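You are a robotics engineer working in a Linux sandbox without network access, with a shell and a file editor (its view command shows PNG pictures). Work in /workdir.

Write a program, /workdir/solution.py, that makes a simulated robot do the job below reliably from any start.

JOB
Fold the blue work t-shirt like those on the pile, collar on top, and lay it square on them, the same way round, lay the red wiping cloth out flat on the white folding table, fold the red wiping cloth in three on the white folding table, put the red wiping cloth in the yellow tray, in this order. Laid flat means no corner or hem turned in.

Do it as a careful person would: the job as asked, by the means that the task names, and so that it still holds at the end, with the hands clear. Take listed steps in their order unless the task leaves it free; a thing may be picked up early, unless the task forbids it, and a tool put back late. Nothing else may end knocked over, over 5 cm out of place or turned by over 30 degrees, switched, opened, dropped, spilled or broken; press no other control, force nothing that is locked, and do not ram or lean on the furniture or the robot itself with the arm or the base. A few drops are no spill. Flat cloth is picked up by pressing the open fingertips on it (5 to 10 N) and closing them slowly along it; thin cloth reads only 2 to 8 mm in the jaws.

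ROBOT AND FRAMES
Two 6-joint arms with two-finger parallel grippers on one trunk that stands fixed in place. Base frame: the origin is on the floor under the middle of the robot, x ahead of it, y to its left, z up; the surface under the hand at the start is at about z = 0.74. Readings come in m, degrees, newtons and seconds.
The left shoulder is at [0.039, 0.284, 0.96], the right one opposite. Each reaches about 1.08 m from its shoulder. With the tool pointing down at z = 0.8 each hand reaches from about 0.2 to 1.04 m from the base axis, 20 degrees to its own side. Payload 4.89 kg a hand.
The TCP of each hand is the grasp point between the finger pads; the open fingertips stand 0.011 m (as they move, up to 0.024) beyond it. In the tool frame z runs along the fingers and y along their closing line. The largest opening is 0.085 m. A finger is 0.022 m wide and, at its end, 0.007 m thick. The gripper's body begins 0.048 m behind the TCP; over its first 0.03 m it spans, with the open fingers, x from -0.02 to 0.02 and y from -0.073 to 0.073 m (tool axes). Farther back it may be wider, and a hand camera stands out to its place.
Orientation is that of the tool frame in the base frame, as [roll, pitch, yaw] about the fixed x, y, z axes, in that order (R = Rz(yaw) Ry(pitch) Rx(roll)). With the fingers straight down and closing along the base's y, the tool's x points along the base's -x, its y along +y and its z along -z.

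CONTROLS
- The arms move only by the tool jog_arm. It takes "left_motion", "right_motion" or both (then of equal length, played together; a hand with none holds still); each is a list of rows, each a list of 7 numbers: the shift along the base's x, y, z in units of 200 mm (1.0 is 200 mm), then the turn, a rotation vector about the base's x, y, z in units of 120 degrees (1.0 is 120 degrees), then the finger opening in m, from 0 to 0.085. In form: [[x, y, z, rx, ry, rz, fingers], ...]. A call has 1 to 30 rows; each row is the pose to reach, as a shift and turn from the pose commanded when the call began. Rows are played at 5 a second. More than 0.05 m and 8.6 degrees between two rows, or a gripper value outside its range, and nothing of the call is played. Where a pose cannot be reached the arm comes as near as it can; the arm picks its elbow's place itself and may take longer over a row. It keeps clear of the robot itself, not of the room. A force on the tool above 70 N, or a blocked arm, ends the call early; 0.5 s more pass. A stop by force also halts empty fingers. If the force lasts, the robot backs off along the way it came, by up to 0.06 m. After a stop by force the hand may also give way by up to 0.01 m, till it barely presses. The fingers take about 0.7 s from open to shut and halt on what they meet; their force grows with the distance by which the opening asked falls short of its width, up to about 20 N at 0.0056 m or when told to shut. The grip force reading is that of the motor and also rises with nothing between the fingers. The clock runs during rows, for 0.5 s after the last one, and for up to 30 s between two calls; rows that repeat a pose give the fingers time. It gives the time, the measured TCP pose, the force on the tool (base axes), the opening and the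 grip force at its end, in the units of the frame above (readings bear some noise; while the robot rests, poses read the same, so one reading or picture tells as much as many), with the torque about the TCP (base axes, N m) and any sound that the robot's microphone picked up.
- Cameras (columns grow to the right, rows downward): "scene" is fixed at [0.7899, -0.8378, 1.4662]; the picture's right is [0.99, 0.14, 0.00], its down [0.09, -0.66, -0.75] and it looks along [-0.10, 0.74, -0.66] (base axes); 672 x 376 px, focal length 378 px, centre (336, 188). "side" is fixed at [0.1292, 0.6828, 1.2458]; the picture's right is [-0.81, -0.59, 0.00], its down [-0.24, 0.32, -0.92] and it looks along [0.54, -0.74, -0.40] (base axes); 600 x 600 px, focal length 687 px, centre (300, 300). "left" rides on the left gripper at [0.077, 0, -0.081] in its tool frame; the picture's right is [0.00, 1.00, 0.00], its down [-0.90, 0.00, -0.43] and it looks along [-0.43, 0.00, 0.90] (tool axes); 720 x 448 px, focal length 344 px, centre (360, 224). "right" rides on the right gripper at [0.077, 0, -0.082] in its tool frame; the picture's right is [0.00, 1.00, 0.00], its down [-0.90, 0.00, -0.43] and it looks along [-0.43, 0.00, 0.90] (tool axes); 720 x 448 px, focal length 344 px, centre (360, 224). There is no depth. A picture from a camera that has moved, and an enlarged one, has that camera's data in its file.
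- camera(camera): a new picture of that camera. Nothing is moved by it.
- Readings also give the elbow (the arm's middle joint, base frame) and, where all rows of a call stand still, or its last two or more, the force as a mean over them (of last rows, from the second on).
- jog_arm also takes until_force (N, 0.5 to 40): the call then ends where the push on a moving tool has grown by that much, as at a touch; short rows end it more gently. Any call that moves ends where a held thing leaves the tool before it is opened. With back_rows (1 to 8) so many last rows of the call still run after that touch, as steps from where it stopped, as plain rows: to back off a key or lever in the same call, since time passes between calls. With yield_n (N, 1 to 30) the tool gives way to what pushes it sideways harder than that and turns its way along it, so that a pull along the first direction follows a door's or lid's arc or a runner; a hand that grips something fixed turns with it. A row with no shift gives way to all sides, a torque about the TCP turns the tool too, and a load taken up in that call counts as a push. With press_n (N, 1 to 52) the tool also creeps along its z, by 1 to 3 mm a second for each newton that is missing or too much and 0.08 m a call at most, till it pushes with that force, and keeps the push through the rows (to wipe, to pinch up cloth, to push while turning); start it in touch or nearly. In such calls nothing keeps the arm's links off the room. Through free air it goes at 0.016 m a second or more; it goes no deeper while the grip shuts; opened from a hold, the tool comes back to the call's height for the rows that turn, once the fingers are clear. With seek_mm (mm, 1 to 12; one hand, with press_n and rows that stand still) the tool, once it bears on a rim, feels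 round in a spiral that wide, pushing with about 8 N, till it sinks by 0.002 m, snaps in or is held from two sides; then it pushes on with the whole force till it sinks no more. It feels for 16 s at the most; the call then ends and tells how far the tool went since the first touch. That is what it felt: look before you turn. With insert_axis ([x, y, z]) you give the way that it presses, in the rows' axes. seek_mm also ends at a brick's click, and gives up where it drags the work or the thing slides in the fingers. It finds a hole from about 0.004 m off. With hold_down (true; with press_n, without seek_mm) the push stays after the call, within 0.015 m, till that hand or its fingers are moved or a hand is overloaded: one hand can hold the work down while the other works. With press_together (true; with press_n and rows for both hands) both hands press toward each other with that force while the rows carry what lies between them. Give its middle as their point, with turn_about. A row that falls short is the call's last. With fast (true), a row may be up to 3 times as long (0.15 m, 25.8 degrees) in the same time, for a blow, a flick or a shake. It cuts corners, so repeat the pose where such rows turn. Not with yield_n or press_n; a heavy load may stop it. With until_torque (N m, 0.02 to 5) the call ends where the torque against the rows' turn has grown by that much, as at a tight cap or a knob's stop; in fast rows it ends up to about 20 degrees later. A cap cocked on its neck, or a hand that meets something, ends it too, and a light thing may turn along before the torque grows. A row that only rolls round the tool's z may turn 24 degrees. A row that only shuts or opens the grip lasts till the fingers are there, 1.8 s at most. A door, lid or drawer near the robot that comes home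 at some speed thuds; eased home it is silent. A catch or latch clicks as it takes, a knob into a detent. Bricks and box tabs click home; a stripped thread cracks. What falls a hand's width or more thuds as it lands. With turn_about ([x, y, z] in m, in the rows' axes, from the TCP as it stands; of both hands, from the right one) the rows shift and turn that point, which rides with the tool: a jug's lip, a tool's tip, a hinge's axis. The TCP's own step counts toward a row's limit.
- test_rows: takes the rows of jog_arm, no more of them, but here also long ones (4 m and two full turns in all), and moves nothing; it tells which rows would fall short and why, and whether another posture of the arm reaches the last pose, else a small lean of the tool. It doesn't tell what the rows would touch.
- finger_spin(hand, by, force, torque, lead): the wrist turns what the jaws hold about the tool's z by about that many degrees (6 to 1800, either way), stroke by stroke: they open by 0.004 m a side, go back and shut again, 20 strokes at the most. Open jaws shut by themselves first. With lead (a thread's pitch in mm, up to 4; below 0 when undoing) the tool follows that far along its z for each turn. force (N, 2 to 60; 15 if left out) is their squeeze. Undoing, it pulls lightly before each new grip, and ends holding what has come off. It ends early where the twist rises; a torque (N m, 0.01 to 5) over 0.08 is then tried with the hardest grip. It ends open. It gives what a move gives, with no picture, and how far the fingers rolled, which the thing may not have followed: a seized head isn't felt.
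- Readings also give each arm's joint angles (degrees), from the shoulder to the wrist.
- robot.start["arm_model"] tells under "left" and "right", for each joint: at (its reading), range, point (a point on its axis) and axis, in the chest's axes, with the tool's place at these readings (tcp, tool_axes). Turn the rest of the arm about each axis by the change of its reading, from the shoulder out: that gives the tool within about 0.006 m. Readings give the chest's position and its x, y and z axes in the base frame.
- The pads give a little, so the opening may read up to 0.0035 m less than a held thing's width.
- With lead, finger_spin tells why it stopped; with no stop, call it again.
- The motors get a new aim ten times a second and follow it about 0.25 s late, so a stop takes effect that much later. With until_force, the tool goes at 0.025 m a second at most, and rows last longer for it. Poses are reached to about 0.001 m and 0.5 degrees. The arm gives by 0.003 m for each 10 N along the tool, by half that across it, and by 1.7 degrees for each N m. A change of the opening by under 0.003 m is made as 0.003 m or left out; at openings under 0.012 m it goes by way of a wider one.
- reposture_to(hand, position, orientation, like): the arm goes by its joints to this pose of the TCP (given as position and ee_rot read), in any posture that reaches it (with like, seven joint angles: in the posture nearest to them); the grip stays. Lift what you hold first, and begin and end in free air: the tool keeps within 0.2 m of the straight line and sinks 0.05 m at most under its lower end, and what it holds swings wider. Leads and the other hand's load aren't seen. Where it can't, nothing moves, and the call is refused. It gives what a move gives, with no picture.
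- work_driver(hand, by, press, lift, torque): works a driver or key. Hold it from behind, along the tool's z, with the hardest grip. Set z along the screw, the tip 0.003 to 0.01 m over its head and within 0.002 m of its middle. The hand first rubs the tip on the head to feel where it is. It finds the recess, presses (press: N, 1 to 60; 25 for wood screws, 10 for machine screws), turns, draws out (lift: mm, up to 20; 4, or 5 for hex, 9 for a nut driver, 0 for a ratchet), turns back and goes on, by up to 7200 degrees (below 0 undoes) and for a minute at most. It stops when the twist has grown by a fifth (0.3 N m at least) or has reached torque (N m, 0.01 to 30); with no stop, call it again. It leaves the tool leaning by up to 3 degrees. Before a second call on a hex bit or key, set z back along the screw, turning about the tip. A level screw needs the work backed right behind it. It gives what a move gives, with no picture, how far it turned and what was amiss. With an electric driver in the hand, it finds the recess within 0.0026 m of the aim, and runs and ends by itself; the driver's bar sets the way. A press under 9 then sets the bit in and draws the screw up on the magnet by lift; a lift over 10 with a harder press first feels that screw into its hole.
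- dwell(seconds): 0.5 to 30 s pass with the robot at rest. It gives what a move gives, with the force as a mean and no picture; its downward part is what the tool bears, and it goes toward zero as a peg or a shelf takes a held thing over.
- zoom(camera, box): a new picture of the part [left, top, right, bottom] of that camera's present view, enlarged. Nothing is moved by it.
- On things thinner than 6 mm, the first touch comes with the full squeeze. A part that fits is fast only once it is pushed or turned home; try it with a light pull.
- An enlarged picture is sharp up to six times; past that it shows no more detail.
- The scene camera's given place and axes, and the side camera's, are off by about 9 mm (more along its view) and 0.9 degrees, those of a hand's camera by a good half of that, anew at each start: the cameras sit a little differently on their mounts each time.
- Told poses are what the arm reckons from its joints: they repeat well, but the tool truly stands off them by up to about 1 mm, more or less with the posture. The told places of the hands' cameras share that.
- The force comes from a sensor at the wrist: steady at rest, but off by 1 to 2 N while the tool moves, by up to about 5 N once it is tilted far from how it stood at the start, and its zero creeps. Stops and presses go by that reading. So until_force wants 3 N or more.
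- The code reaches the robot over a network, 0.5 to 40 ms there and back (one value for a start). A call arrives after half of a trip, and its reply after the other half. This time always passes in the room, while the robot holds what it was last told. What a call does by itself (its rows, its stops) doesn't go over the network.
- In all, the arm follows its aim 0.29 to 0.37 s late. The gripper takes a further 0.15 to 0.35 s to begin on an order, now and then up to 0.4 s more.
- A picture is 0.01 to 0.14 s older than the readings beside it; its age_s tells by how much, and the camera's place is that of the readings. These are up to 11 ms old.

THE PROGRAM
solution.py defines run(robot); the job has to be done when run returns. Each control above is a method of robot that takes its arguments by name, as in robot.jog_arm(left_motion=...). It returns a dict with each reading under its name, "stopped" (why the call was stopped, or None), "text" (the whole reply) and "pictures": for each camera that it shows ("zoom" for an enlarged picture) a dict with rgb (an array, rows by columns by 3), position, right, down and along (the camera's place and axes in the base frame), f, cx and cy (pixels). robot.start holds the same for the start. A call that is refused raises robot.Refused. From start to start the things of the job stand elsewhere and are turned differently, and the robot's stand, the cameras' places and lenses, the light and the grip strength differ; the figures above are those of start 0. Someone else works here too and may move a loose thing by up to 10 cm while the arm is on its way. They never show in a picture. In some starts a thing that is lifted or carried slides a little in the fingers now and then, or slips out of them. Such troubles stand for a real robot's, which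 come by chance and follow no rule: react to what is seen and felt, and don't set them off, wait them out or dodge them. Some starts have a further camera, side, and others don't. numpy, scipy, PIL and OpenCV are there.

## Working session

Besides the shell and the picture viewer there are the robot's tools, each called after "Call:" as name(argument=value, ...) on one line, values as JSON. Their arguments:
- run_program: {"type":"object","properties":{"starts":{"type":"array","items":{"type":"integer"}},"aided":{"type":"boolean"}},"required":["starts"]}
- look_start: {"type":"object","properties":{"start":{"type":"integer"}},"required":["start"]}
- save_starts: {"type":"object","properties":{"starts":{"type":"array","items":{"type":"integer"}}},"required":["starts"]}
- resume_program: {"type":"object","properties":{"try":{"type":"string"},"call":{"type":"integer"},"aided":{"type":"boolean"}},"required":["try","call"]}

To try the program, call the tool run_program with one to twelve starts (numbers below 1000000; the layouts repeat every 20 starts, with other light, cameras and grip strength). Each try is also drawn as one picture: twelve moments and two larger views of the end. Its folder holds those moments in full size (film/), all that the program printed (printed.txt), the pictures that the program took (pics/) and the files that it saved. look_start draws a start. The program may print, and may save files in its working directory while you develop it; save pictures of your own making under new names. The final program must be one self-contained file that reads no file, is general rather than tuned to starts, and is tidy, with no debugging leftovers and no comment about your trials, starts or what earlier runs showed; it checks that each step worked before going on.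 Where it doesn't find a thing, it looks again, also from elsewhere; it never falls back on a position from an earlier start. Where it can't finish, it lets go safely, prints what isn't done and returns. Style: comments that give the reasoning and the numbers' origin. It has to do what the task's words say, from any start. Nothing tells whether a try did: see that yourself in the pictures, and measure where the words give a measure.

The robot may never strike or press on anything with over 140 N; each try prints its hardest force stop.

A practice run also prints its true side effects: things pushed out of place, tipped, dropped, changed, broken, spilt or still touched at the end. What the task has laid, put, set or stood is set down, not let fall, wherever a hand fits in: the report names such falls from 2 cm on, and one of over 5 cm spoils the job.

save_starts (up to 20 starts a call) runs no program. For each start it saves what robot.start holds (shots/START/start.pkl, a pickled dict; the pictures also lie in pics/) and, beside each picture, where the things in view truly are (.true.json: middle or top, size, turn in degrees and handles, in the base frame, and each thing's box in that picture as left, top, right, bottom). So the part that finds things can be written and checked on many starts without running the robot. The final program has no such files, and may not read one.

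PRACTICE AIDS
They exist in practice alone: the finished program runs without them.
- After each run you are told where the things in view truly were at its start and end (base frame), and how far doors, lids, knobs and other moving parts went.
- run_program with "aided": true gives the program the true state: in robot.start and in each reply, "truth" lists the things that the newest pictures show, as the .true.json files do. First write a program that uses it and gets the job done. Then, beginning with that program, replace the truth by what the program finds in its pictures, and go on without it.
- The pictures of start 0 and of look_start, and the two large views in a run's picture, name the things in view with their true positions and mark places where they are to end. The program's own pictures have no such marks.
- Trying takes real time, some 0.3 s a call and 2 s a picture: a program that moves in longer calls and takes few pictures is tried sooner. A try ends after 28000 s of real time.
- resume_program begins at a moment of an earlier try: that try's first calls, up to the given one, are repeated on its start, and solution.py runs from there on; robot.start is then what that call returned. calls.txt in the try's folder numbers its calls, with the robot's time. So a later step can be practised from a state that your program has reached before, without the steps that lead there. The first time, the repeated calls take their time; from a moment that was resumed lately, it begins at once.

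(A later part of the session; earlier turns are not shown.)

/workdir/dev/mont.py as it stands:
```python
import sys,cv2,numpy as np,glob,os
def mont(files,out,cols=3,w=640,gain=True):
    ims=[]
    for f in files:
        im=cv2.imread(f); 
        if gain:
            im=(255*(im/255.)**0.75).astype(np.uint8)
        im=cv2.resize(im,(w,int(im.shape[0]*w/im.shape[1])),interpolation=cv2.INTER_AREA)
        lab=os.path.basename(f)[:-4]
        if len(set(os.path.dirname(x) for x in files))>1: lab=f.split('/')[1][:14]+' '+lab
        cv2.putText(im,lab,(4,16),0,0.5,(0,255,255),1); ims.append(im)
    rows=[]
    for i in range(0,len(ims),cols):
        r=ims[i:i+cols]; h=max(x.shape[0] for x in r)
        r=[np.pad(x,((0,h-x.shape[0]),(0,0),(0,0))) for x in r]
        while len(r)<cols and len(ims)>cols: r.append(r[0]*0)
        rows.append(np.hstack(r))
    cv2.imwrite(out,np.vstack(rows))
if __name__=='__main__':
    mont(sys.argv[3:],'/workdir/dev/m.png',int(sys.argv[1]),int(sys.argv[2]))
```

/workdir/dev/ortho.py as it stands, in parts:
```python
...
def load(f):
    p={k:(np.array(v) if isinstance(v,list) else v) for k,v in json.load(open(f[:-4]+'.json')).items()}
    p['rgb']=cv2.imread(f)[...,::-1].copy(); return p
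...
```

Call:
run_program(starts=[0,3,8,9,12,13,15,19,1,2,4,5], aided=true)

```text
start 0: the program ran to its end; ended at 11 s after 11 calls; force stops 0; side effects: none; picture: runs/010_start0/film.png
truly, at the start (base frame, m): blue work t-shirt middle [0.668, 0.21, 0.742], its own corners (two of the hem, then the upper outer ends) [[0.301, 0.459, 0.742], [0.301, -0.039, 0.742], [0.85, -0.152, 0.741], [0.85, 0.572, 0.741]], the middle of its top edge [0.982, 0.21, 0.742], 100% lying open; red wiping cloth middle [0.533, -0.16, 0.756], its own corners [[0.472, -0.106, 0.741], [0.426, -0.196, 0.741], [0.664, -0.199, 0.741], [0.529, -0.052, 0.741]], 34% lying open; white folding table top [0.655, 0.212, 0.74], turned 90.0 degrees; wiper tray top [0.839, -0.328, 0.744], turned -83.0 degrees; green plug middle [0.411, -0.528, 0.747], turned 90.0 degrees; yellow tray middle [0.839, -0.328, 0.755], turned -83.0 degrees; green lead middle [0.521, -0.56, 0.743]; green plug middle [0.411, -0.592, 0.747], turned 90.0 degrees
truly, at the end (base frame, m): blue work t-shirt middle [0.668, 0.21, 0.742], its own corners (two of the hem, then the upper outer ends) [[0.301, 0.459, 0.742], [0.301, -0.039, 0.742], [0.85, -0.152, 0.741], [0.85, 0.572, 0.741]], the middle of its top edge [0.982, 0.21, 0.742], 100% lying open; red wiping cloth middle [0.533, -0.16, 0.756], its own corners [[0.472, -0.106, 0.741], [0.426, -0.196, 0.741], [0.664, -0.199, 0.741], [0.529, -0.052, 0.741]], 34% lying open; white folding table top [0.655, 0.212, 0.74], turned 90.0 degrees; wiper tray top [0.839, -0.328, 0.744], turned -83.0 degrees; yellow tray middle [0.839, -0.328, 0.755], turned -83.0 degrees; folded blue t-shirt middle [0.494, 0.646, 0.769], turned -87.0 degrees

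start 3: the program ran to its end; ended at 11 s after 11 calls; force stops 0; side effects: none; picture: runs/010_start3/film.png
truly, at the start (base frame, m): blue work t-shirt middle [0.668, 0.26, 0.742], its own corners (two of the hem, then the upper outer ends) [[0.301, 0.509, 0.742], [0.301, 0.011, 0.742], [0.85, -0.102, 0.741], [0.85, 0.622, 0.741]], the middle of its top edge [0.982, 0.26, 0.742], 100% lying open; red wiping cloth middle [0.532, -0.11, 0.757], its own corners [[0.472, -0.055, 0.741], [0.426, -0.146, 0.741], [0.664, -0.157, 0.773], [0.528, 0.0, 0.741]], 33% lying open; white folding table top [0.655, 0.262, 0.74], turned 90.0 degrees; wiper tray top [0.805, -0.245, 0.744], turned -90.0 degrees; yellow tray middle [0.805, -0.245, 0.755], turned -90.0 degrees; green lead middle [0.521, -0.51, 0.743]
truly, at the end (base frame, m): blue work t-shirt middle [0.668, 0.26, 0.742], its own corners (two of the hem, then the upper outer ends) [[0.301, 0.509, 0.742], [0.301, 0.011, 0.742], [0.85, -0.102, 0.741], [0.85, 0.622, 0.741]], the middle of its top edge [0.982, 0.26, 0.742], 100% lying open; red wiping cloth middle [0.532, -0.11, 0.757], its own corners [[0.472, -0.055, 0.741], [0.426, -0.146, 0.741], [0.664, -0.157, 0.773], [0.528, 0.0, 0.741]], 33% lying open; white folding table top [0.655, 0.262, 0.74], turned 90.0 degrees; wiper tray top [0.805, -0.245, 0.744], turned -90.0 degrees; yellow tray middle [0.805, -0.245, 0.755], turned -90.0 degrees

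start 8: the program ran to its end; ended at 11 s after 11 calls; force stops 0; side effects: none; picture: runs/010_start8/film.png
truly, at the start (base frame, m): blue work t-shirt middle [0.618, 0.06, 0.742], its own corners (two of the hem, then the upper outer ends) [[0.251, 0.309, 0.742], [0.251, -0.189, 0.742], [0.801, -0.302, 0.741], [0.8, 0.422, 0.741]], the middle of its top edge [0.931, 0.06, 0.742], 100% lying open; red wiping cloth middle [0.482, -0.31, 0.757], its own corners [[0.422, -0.255, 0.741], [0.376, -0.346, 0.741], [0.614, -0.357, 0.773], [0.478, -0.2, 0.741]], 33% lying open; white folding table top [0.605, 0.063, 0.74], turned 90.0 degrees; wiper tray top [0.755, -0.445, 0.744], turned -90.0 degrees; yellow tray middle [0.755, -0.445, 0.755], turned -90.0 degrees
truly, at the end (base frame, m): blue work t-shirt middle [0.618, 0.06, 0.742], its own corners (two of the hem, then the upper outer ends) [[0.251, 0.309, 0.742], [0.251, -0.189, 0.742], [0.801, -0.302, 0.741], [0.8, 0.422, 0.741]], the middle of its top edge [0.931, 0.06, 0.742], 100% lying open; red wiping cloth middle [0.482, -0.31, 0.757], its own corners [[0.422, -0.255, 0.741], [0.376, -0.346, 0.741], [0.614, -0.357, 0.773], [0.478, -0.2, 0.741]], 33% lying open; white folding table top [0.605, 0.063, 0.74], turned 90.0 degrees; wiper tray top [0.755, -0.445, 0.744], turned -90.0 degrees; yellow tray middle [0.755, -0.445, 0.755], turned -90.0 degrees; folded blue t-shirt middle [0.445, 0.474, 0.769], turned -86.0 degrees; folded blue t-shirt middle [0.45, 0.481, 0.75], turned -89.0 degrees

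start 9: the program ran to its end; ended at 11 s after 11 calls; force stops 0; side effects: none; picture: runs/010_start9/film.png
truly, at the start (base frame, m): blue work t-shirt middle [0.568, 0.11, 0.742], its own corners (two of the hem, then the upper outer ends) [[0.201, 0.359, 0.742], [0.201, -0.139, 0.742], [0.75, -0.252, 0.741], [0.75, 0.472, 0.741]], the middle of its top edge [0.882, 0.11, 0.742], 100% lying open; red wiping cloth middle [0.433, -0.26, 0.756], its own corners [[0.372, -0.206, 0.741], [0.326, -0.296, 0.741], [0.564, -0.299, 0.741], [0.429, -0.152, 0.741]], 34% lying open; white folding table top [0.555, 0.112, 0.74], turned 90.0 degrees; wiper tray top [0.762, -0.474, 0.744], turned 5.0 degrees; yellow tray middle [0.762, -0.474, 0.755], turned 5.0 degrees; green lead middle [0.421, -0.66, 0.743]
truly, at the end (base frame, m): blue work t-shirt middle [0.568, 0.11, 0.742], its own corners (two of the hem, then the upper outer ends) [[0.201, 0.359, 0.742], [0.201, -0.139, 0.742], [0.75, -0.252, 0.741], [0.75, 0.472, 0.741]], the middle of its top edge [0.882, 0.11, 0.742], 100% lying open; red wiping cloth middle [0.433, -0.26, 0.756], its own corners [[0.372, -0.206, 0.741], [0.326, -0.296, 0.741], [0.564, -0.299, 0.741], [0.429, -0.152, 0.741]], 34% lying open; white folding table top [0.555, 0.112, 0.74], turned 90.0 degrees; wiper tray top [0.762, -0.474, 0.744], turned 5.0 degrees; folded blue t-shirt middle [0.394, 0.531, 0.769], turned -89.0 degrees; folded blue t-shirt middle [0.399, 0.538, 0.75], turned -91.0 degrees; yellow tray middle [0.762, -0.474, 0.755], turned 5.0 degrees

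start 12: the program ran to its end; ended at 11 s after 11 calls; force stops 0; side effects: none; picture: runs/010_start12/film.png
truly, at the start (base frame, m): blue work t-shirt middle [0.718, 0.21, 0.742], its own corners (two of the hem, then the upper outer ends) [[0.351, 0.459, 0.742], [0.351, -0.039, 0.742], [0.9, -0.152, 0.741], [0.9, 0.572, 0.741]], the middle of its top edge [1.032, 0.21, 0.742], 100% lying open; red wiping cloth middle [0.582, -0.16, 0.757], its own corners [[0.522, -0.105, 0.741], [0.476, -0.196, 0.741], [0.714, -0.207, 0.773], [0.578, -0.05, 0.741]], 33% lying open; white folding table top [0.705, 0.212, 0.74], turned 90.0 degrees; wiper tray top [0.855, -0.295, 0.744], turned -90.0 degrees; yellow tray middle [0.855, -0.295, 0.755], turned -90.0 degrees; folded blue t-shirt middle [0.539, 0.655, 0.769], turned -90.0 degrees; green lead middle [0.571, -0.56, 0.743]; green plug middle [0.461, -0.528, 0.747], turned 90.0 degrees; folded blue t-shirt middle [0.545, 0.661, 0.75], turned -93.0 degrees
truly, at the end (base frame, m): blue work t-shirt middle [0.718, 0.21, 0.742], its own corners (two of the hem, then the upper outer ends) [[0.351, 0.459, 0.742], [0.351, -0.039, 0.742], [0.9, -0.152, 0.741], [0.9, 0.572, 0.741]], the middle of its top edge [1.032, 0.21, 0.742], 100% lying open; red wiping cloth middle [0.582, -0.16, 0.757], its own corners [[0.522, -0.105, 0.741], [0.476, -0.196, 0.741], [0.714, -0.207, 0.773], [0.578, -0.05, 0.741]], 33% lying open; white folding table top [0.705, 0.212, 0.74], turned 90.0 degrees; wiper tray top [0.855, -0.295, 0.744], turned -90.0 degrees; yellow tray middle [0.855, -0.295, 0.755], turned -90.0 degrees

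start 13: the program ran to its end; ended at 11 s after 11 calls; force stops 0; side effects: none; picture: runs/010_start13/film.png
truly, at the start (base frame, m): blue work t-shirt middle [0.568, 0.11, 0.742], its own corners (two of the hem, then the upper outer ends) [[0.201, 0.359, 0.742], [0.201, -0.139, 0.742], [0.75, -0.252, 0.741], [0.75, 0.472, 0.741]], the middle of its top edge [0.882, 0.11, 0.742], 100% lying open; red wiping cloth middle [0.433, -0.26, 0.756], its own corners [[0.372, -0.206, 0.741], [0.326, -0.296, 0.741], [0.564, -0.299, 0.741], [0.429, -0.152, 0.741]], 34% lying open; white folding table top [0.555, 0.112, 0.74], turned 90.0 degrees; wiper tray top [0.774, -0.466, 0.744], turned -177.0 degrees; yellow tray middle [0.774, -0.466, 0.755], turned -177.0 degrees
truly, at the end (base frame, m): blue work t-shirt middle [0.568, 0.11, 0.742], its own corners (two of the hem, then the upper outer ends) [[0.201, 0.359, 0.742], [0.201, -0.139, 0.742], [0.75, -0.252, 0.741], [0.75, 0.472, 0.741]], the middle of its top edge [0.882, 0.11, 0.742], 100% lying open; red wiping cloth middle [0.433, -0.26, 0.756], its own corners [[0.372, -0.206, 0.741], [0.326, -0.296, 0.741], [0.564, -0.299, 0.741], [0.429, -0.152, 0.741]], 34% lying open; white folding table top [0.555, 0.112, 0.74], turned 90.0 degrees; wiper tray top [0.774, -0.466, 0.744], turned -177.0 degrees; folded blue t-shirt middle [0.379, 0.543, 0.769], turned -89.0 degrees; folded blue t-shirt middle [0.385, 0.549, 0.75], turned -92.0 degrees; yellow tray middle [0.774, -0.466, 0.755], turned -177.0 degrees

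start 15: the program ran to its end; ended at 11 s after 11 calls; force stops 0; side effects: none; picture: runs/010_start15/film.png
truly, at the start (base frame, m): blue work t-shirt middle [0.668, 0.21, 0.742], its own corners (two of the hem, then the upper outer ends) [[0.301, 0.459, 0.742], [0.301, -0.039, 0.742], [0.851, -0.152, 0.741], [0.85, 0.572, 0.741]], the middle of its top edge [0.981, 0.21, 0.742], 100% lying open; red wiping cloth middle [0.533, -0.159, 0.756], its own corners [[0.472, -0.106, 0.741], [0.426, -0.196, 0.741], [0.664, -0.199, 0.741], [0.529, -0.052, 0.741]], 34% lying open; white folding table top [0.655, 0.213, 0.74], turned 90.0 degrees; wiper tray top [0.847, -0.373, 0.744], turned 18.0 degrees; yellow tray middle [0.847, -0.373, 0.755], turned 18.0 degrees; green lead middle [0.521, -0.56, 0.743]; green plug middle [0.411, -0.528, 0.747], turned 90.0 degrees; green plug middle [0.411, -0.592, 0.747], turned 90.0 degrees
truly, at the end (base frame, m): blue work t-shirt middle [0.668, 0.21, 0.742], its own corners (two of the hem, then the upper outer ends) [[0.301, 0.459, 0.742], [0.301, -0.039, 0.742], [0.851, -0.152, 0.741], [0.85, 0.572, 0.741]], the middle of its top edge [0.981, 0.21, 0.742], 100% lying open; red wiping cloth middle [0.533, -0.159, 0.756], its own corners [[0.472, -0.106, 0.741], [0.426, -0.196, 0.741], [0.664, -0.199, 0.741], [0.529, -0.052, 0.741]], 34% lying open; white folding table top [0.655, 0.213, 0.74], turned 90.0 degrees; wiper tray top [0.847, -0.373, 0.744], turned 18.0 degrees; yellow tray middle [0.847, -0.373, 0.755], turned 18.0 degrees

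start 19: the program ran to its end; ended at 11 s after 11 calls; force stops 0; side effects: none; picture: runs/010_start19/film.png
truly, at the start (base frame, m): blue work t-shirt middle [0.568, 0.11, 0.742], its own corners (two of the hem, then the upper outer ends) [[0.201, 0.359, 0.742], [0.201, -0.139, 0.742], [0.75, -0.252, 0.741], [0.75, 0.472, 0.741]], the middle of its top edge [0.882, 0.11, 0.742], 100% lying open; red wiping cloth middle [0.432, -0.26, 0.757], its own corners [[0.372, -0.205, 0.741], [0.326, -0.296, 0.741], [0.564, -0.307, 0.773], [0.428, -0.15, 0.741]], 33% lying open; white folding table top [0.555, 0.112, 0.74], turned 90.0 degrees; wiper tray top [0.705, -0.395, 0.744], turned -90.0 degrees; yellow tray middle [0.705, -0.395, 0.755], turned -90.0 degrees
truly, at the end (base frame, m): blue work t-shirt middle [0.568, 0.11, 0.742], its own corners (two of the hem, then the upper outer ends) [[0.201, 0.359, 0.742], [0.201, -0.139, 0.742], [0.75, -0.252, 0.741], [0.75, 0.472, 0.741]], the middle of its top edge [0.882, 0.11, 0.742], 100% lying open; red wiping cloth middle [0.432, -0.26, 0.757], its own corners [[0.372, -0.205, 0.741], [0.326, -0.296, 0.741], [0.564, -0.307, 0.773], [0.428, -0.15, 0.741]], 33% lying open; white folding table top [0.555, 0.112, 0.74], turned 90.0 degrees; wiper tray top [0.705, -0.395, 0.744], turned -90.0 degrees; yellow tray middle [0.705, -0.395, 0.755], turned -90.0 degrees; folded blue t-shirt middle [0.376, 0.555, 0.769], turned -89.0 degrees; folded blue t-shirt middle [0.382, 0.562, 0.75], turned -92.0 degrees

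start 1: the program ran to its end; ended at 11 s after 11 calls; force stops 0; side effects: none; picture: runs/010_start1/film.png
truly, at the start (base frame, m): blue work t-shirt middle [0.618, 0.11, 0.742], its own corners (two of the hem, then the upper outer ends) [[0.251, 0.359, 0.742], [0.251, -0.139, 0.742], [0.8, -0.252, 0.741], [0.8, 0.472, 0.741]], the middle of its top edge [0.932, 0.11, 0.742], 100% lying open; red wiping cloth middle [0.483, -0.26, 0.756], its own corners [[0.422, -0.206, 0.741], [0.376, -0.296, 0.741], [0.614, -0.299, 0.741], [0.479, -0.152, 0.741]], 34% lying open; white folding table top [0.605, 0.112, 0.74], turned 90.0 degrees; wiper tray top [0.688, -0.458, 0.744], turned -86.0 degrees; yellow tray middle [0.688, -0.458, 0.755], turned -86.0 degrees
truly, at the end (base frame, m): blue work t-shirt middle [0.618, 0.11, 0.742], its own corners (two of the hem, then the upper outer ends) [[0.251, 0.359, 0.742], [0.251, -0.139, 0.742], [0.8, -0.252, 0.741], [0.8, 0.472, 0.741]], the middle of its top edge [0.932, 0.11, 0.742], 100% lying open; red wiping cloth middle [0.483, -0.26, 0.756], its own corners [[0.422, -0.206, 0.741], [0.376, -0.296, 0.741], [0.614, -0.299, 0.741], [0.479, -0.152, 0.741]], 34% lying open; white folding table top [0.605, 0.112, 0.74], turned 90.0 degrees; wiper tray top [0.688, -0.458, 0.744], turned -86.0 degrees; yellow tray middle [0.688, -0.458, 0.755], turned -86.0 degrees; folded blue t-shirt middle [0.45, 0.558, 0.769], turned -89.0 degrees; folded blue t-shirt middle [0.456, 0.564, 0.75], turned -92.0 degrees

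start 2: the program ran to its end; ended at 11 s after 11 calls; force stops 0; side effects: none; picture: runs/010_start2/film.png
truly, at the start (base frame, m): blue work t-shirt middle [0.618, 0.16, 0.742], its own corners (two of the hem, then the upper outer ends) [[0.251, 0.409, 0.742], [0.251, -0.089, 0.742], [0.801, -0.202, 0.741], [0.8, 0.522, 0.741]], the middle of its top edge [0.931, 0.16, 0.742], 100% lying open; red wiping cloth middle [0.482, -0.21, 0.757], its own corners [[0.422, -0.155, 0.741], [0.376, -0.246, 0.741], [0.614, -0.257, 0.773], [0.478, -0.1, 0.741]], 33% lying open; white folding table top [0.605, 0.163, 0.74], turned 90.0 degrees; wiper tray top [0.755, -0.345, 0.744], turned -90.0 degrees; yellow tray middle [0.755, -0.345, 0.755], turned -90.0 degrees; green lead middle [0.471, -0.61, 0.743]
truly, at the end (base frame, m): blue work t-shirt middle [0.618, 0.16, 0.742], its own corners (two of the hem, then the upper outer ends) [[0.251, 0.409, 0.742], [0.251, -0.089, 0.742], [0.801, -0.202, 0.741], [0.8, 0.522, 0.741]], the middle of its top edge [0.931, 0.16, 0.742], 100% lying open; red wiping cloth middle [0.482, -0.21, 0.757], its own corners [[0.422, -0.155, 0.741], [0.376, -0.246, 0.741], [0.614, -0.257, 0.773], [0.478, -0.1, 0.741]], 33% lying open; white folding table top [0.605, 0.163, 0.74], turned 90.0 degrees; wiper tray top [0.755, -0.345, 0.744], turned -90.0 degrees; yellow tray middle [0.755, -0.345, 0.755], turned -90.0 degrees; folded blue t-shirt middle [0.446, 0.554, 0.769], turned -87.0 degrees; folded blue t-shirt middle [0.451, 0.561, 0.75], turned -90.0 degrees

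start 4: the program ran to its end; ended at 11 s after 11 calls; force stops 0; side effects: none; picture: runs/010_start4/film.png
truly, at the start (base frame, m): blue work t-shirt middle [0.618, 0.16, 0.742], its own corners (two of the hem, then the upper outer ends) [[0.251, 0.409, 0.742], [0.251, -0.089, 0.742], [0.8, -0.202, 0.741], [0.8, 0.522, 0.741]], the middle of its top edge [0.932, 0.16, 0.742], 100% lying open; red wiping cloth middle [0.482, -0.21, 0.757], its own corners [[0.422, -0.155, 0.741], [0.376, -0.246, 0.741], [0.614, -0.257, 0.773], [0.478, -0.1, 0.741]], 33% lying open; white folding table top [0.605, 0.162, 0.74], turned 90.0 degrees; wiper tray top [0.755, -0.345, 0.744], turned -90.0 degrees; yellow tray middle [0.755, -0.345, 0.755], turned -90.0 degrees; green lead middle [0.471, -0.61, 0.743]; green plug middle [0.361, -0.578, 0.747], turned 90.0 degrees
truly, at the end (base frame, m): blue work t-shirt middle [0.618, 0.16, 0.742], its own corners (two of the hem, then the upper outer ends) [[0.251, 0.409, 0.742], [0.251, -0.089, 0.742], [0.8, -0.202, 0.741], [0.8, 0.522, 0.741]], the middle of its top edge [0.932, 0.16, 0.742], 100% lying open; red wiping cloth middle [0.482, -0.21, 0.757], its own corners [[0.422, -0.155, 0.741], [0.376, -0.246, 0.741], [0.614, -0.257, 0.773], [0.478, -0.1, 0.741]], 33% lying open; white folding table top [0.605, 0.162, 0.74], turned 90.0 degrees; wiper tray top [0.755, -0.345, 0.744], turned -90.0 degrees; yellow tray middle [0.755, -0.345, 0.755], turned -90.0 degrees; folded blue t-shirt middle [0.448, 0.61, 0.769], turned -91.0 degrees; folded blue t-shirt middle [0.454, 0.616, 0.75], turned -93.0 degrees

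start 5: the program ran to its end; ended at 11 s after 11 calls; force stops 0; side effects: none; picture: runs/010_start5/film.png
truly, at the start (base frame, m): blue work t-shirt middle [0.618, 0.16, 0.742], its own corners (two of the hem, then the upper outer ends) [[0.251, 0.409, 0.742], [0.251, -0.089, 0.742], [0.8, -0.202, 0.741], [0.8, 0.522, 0.741]], the middle of its top edge [0.932, 0.16, 0.742], 100% lying open; red wiping cloth middle [0.482, -0.21, 0.757], its own corners [[0.422, -0.155, 0.741], [0.376, -0.246, 0.741], [0.614, -0.257, 0.773], [0.478, -0.1, 0.741]], 33% lying open; white folding table top [0.605, 0.162, 0.74], turned 90.0 degrees; wiper tray top [0.755, -0.345, 0.744], turned -90.0 degrees; yellow tray middle [0.755, -0.345, 0.755], turned -90.0 degrees; green lead middle [0.471, -0.61, 0.743]
truly, at the end (base frame, m): blue work t-shirt middle [0.618, 0.16, 0.742], its own corners (two of the hem, then the upper outer ends) [[0.251, 0.409, 0.742], [0.251, -0.089, 0.742], [0.8, -0.202, 0.741], [0.8, 0.522, 0.741]], the middle of its top edge [0.932, 0.16, 0.742], 100% lying open; red wiping cloth middle [0.482, -0.21, 0.757], its own corners [[0.422, -0.155, 0.741], [0.376, -0.246, 0.741], [0.614, -0.257, 0.773], [0.478, -0.1, 0.741]], 33% lying open; white folding table top [0.605, 0.162, 0.74], turned 90.0 degrees; wiper tray top [0.755, -0.345, 0.744], turned -90.0 degrees; yellow tray middle [0.755, -0.345, 0.755], turned -90.0 degrees; folded blue t-shirt middle [0.434, 0.584, 0.769], turned -88.0 degrees; folded blue t-shirt middle [0.44, 0.59, 0.75], turned -91.0 degrees
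```

```bash
cd /workdir; ls runs/010_start0/pics; python3 dev/mont.py 3 640 runs/010_start0/pics/00[2-9]*.png runs/010_start0/pics/01*.png
```

```text
000_left.json
000_left.png
000_right.json
000_right.png
000_scene.json
000_scene.png
000_side.json
000_side.png
002_left.json
002_left.png
003_right.json
003_right.png
005_left.json
005_left.png
006_right.json
006_right.png
009_left.json
009_left.png
010_right.json
010_right.png
012_right.json
012_right.png
```

View /workdir/dev/m.png

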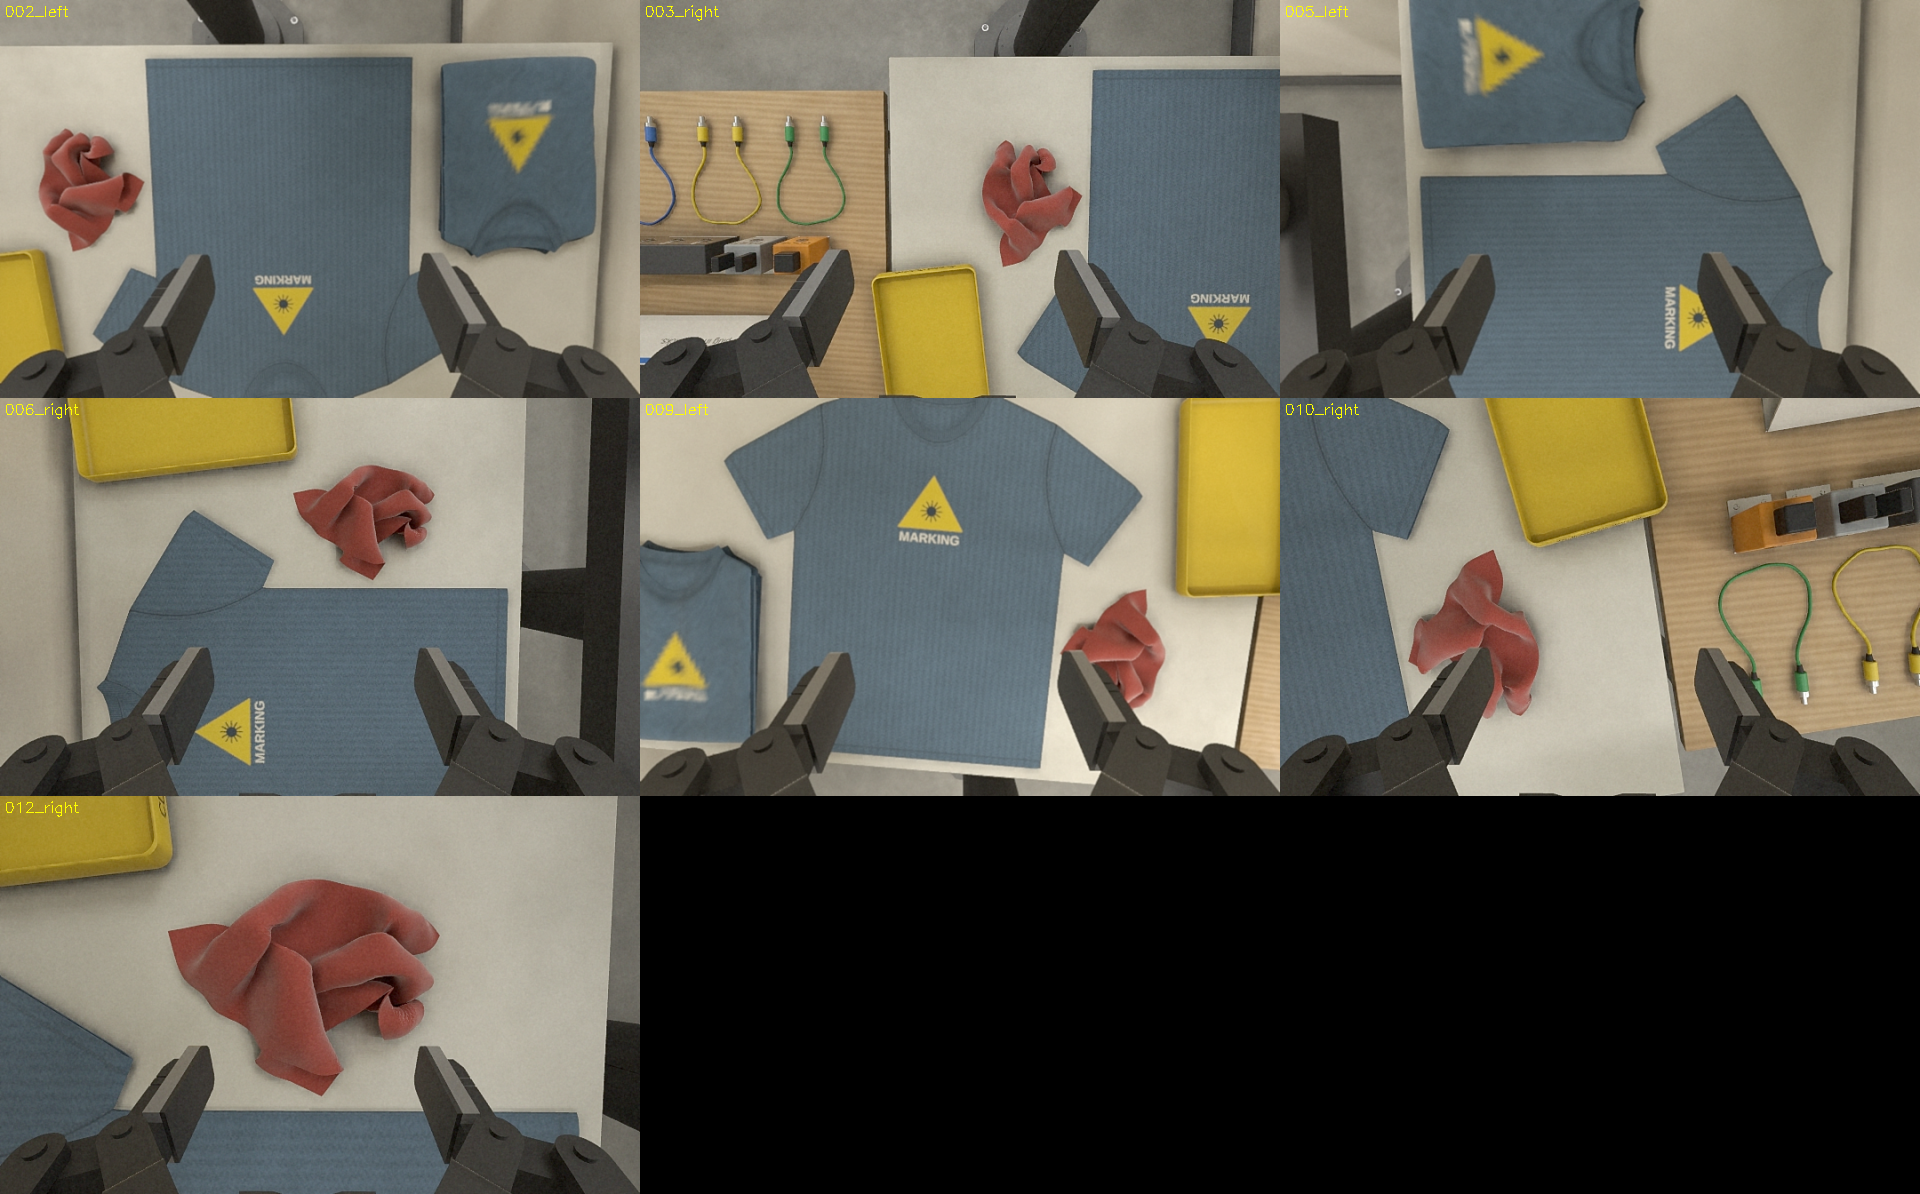

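```bash
cd /workdir; python3 - <<'EOF'
import sys; sys.path.insert(0,'dev')
from mont import mont
import glob
fs=[]
for s in [1,2,3,4,5,8,9,12,13,15,19,0]:
    fs+=[f'runs/010_start{s}/pics/002_left.png',f'runs/010_start{s}/pics/003_right.png']
mont(fs,'dev/m.png',6,320,gain=False)
EOF
```

```text
(no output)
```

View /workdir/dev/m.png

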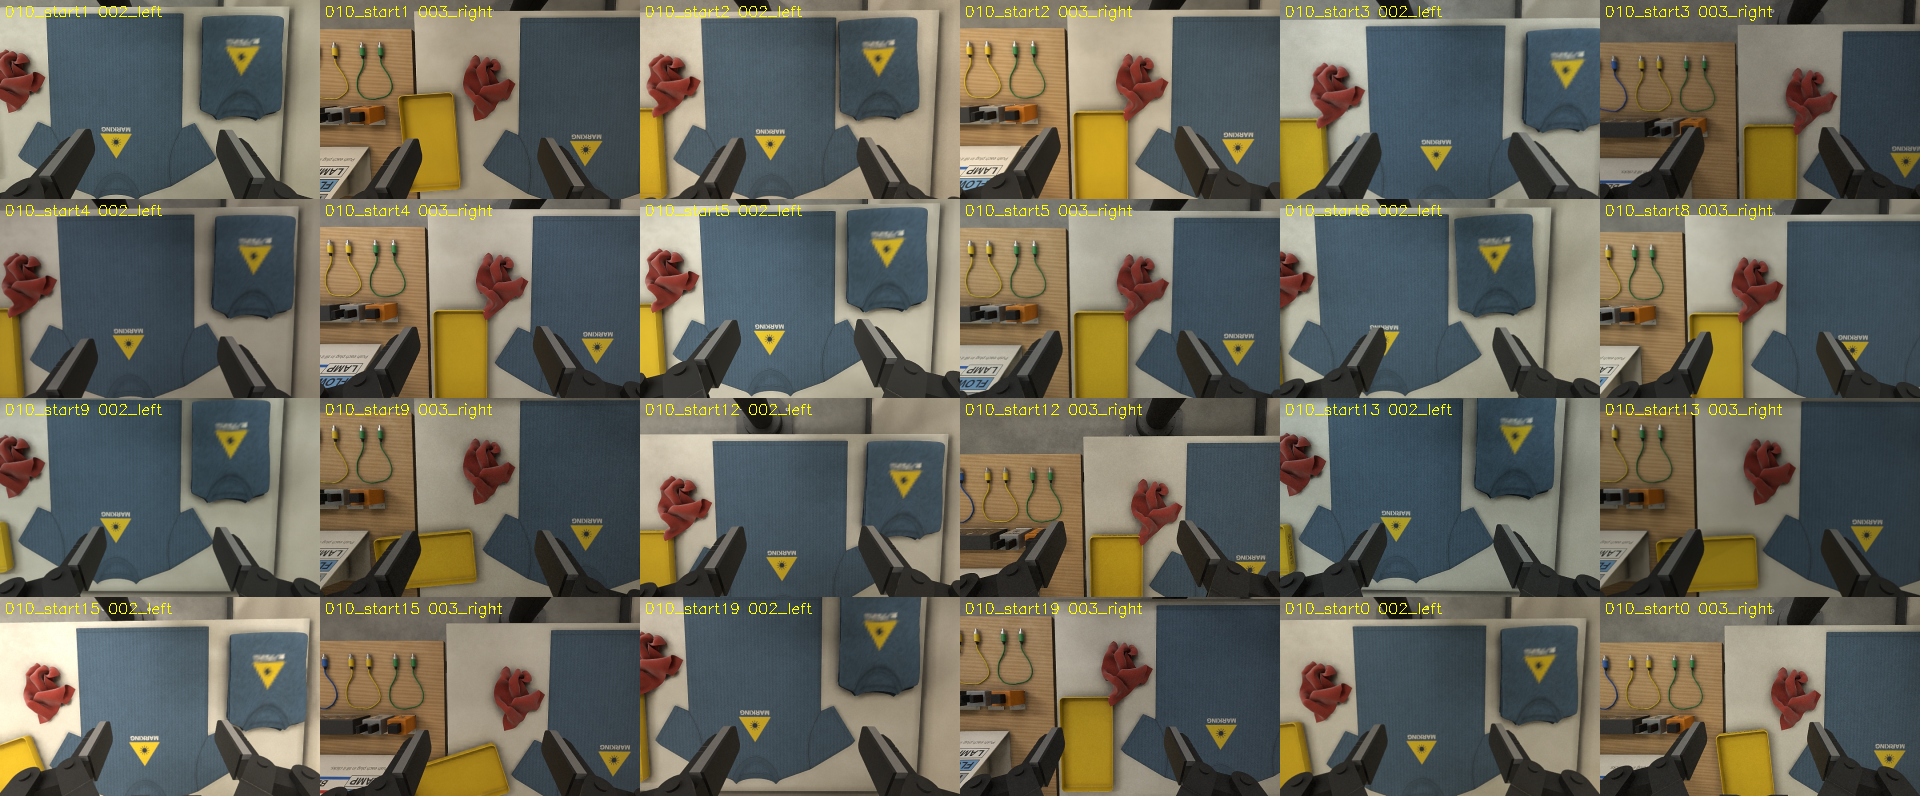

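```bash
cd /workdir; cat > dev/t_col.py <<'EOF'
import pickle,numpy as np,cv2,glob
def colours(rgb):
    im=cv2.GaussianBlur(rgb.astype(np.float32),(0,0),0.8)+6
    lum=im.mean(2); pale=(im.max(2)<1.45*im.min(2))
    top=pale&(lum>=np.percentile(lum[pale],75))
    white=np.median(im[top],0)
    L=np.log(im/white)
    return L,white
ims=[]
for s in [0,3,9,13,15,4]:
    out,truth=pickle.load(open(f'runs/010_start{s}/shots.pkl','rb'))
    row=[]
    for k in (0,1,3,6):
        c,r=out[k]; p=r['pictures'][c]
        L,w=colours(p['rgb']); R,G,B=L[...,0],L[...,1],L[...,2]
        blue=(B-R>0.24); red=(R-G>0.33)&(G-B<0.4*(R-G)); yel=(G-B>0.65)&(R-G<0.35)
        v=p['rgb'].copy()//2; v[blue]=(0,0,255); v[red]=(255,0,0); v[yel]=(255,255,0)
        row.append(cv2.resize(v[...,::-1],(480,299),interpolation=cv2.INTER_AREA))
        print(s,c,round(p['f']),w.round(),'blue',np.percentile((B-R)[blue],[5,50]).round(2),'red',np.percentile((R-G)[red],[5,50]).round(2) if red.any() else '', 'yel',np.percentile((G-B)[yel],[5,50]).round(2) if yel.any() else '') if k<2 else 0
    ims.append(np.hstack(row))
cv2.imwrite('dev/m.png',np.vstack(ims))
EOF
python3 dev/t_col.py
```

```text
0 left 344 [168. 158. 136.] blue [0.42 0.47] red [0.44 0.76] yel [0.8  1.23]
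0 right 344 [182. 176. 156.] blue [0.39 0.44] red [0.45 0.71] yel [0.81 1.29]
3 left 344 [191. 191. 177.] blue [0.4  0.45] red [0.43 0.76] yel [0.86 1.22]
3 right 344 [140. 136. 123.] blue [0.39 0.44] red [0.44 0.71] yel [0.84 1.33]
9 left 344 [172. 169. 151.] blue [0.45 0.49] red [0.43 0.75] yel [0.75 1.16]
9 right 344 [156. 149. 133.] blue [0.39 0.44] red [0.45 0.77] yel [0.82 1.28]
13 left 344 [158. 162. 150.] blue [0.43 0.47] red [0.44 0.78] yel [0.76 1.18]
13 right 344 [134. 132. 119.] blue [0.4  0.45] red [0.47 0.78] yel [0.82 1.34]
15 left 344 [237. 224. 199.] blue [0.39 0.44] red [0.44 0.75] yel [0.78 1.2 ]
15 right 344 [169. 158. 140.] blue [0.38 0.44] red [0.46 0.72] yel [0.84 1.3 ]
4 left 344 [152. 143. 128.] blue [0.43 0.48] red [0.42 0.77] yel [0.83 1.19]
4 right 344 [188. 179. 164.] blue [0.39 0.44] red [0.45 0.73] yel [0.87 1.28]
```

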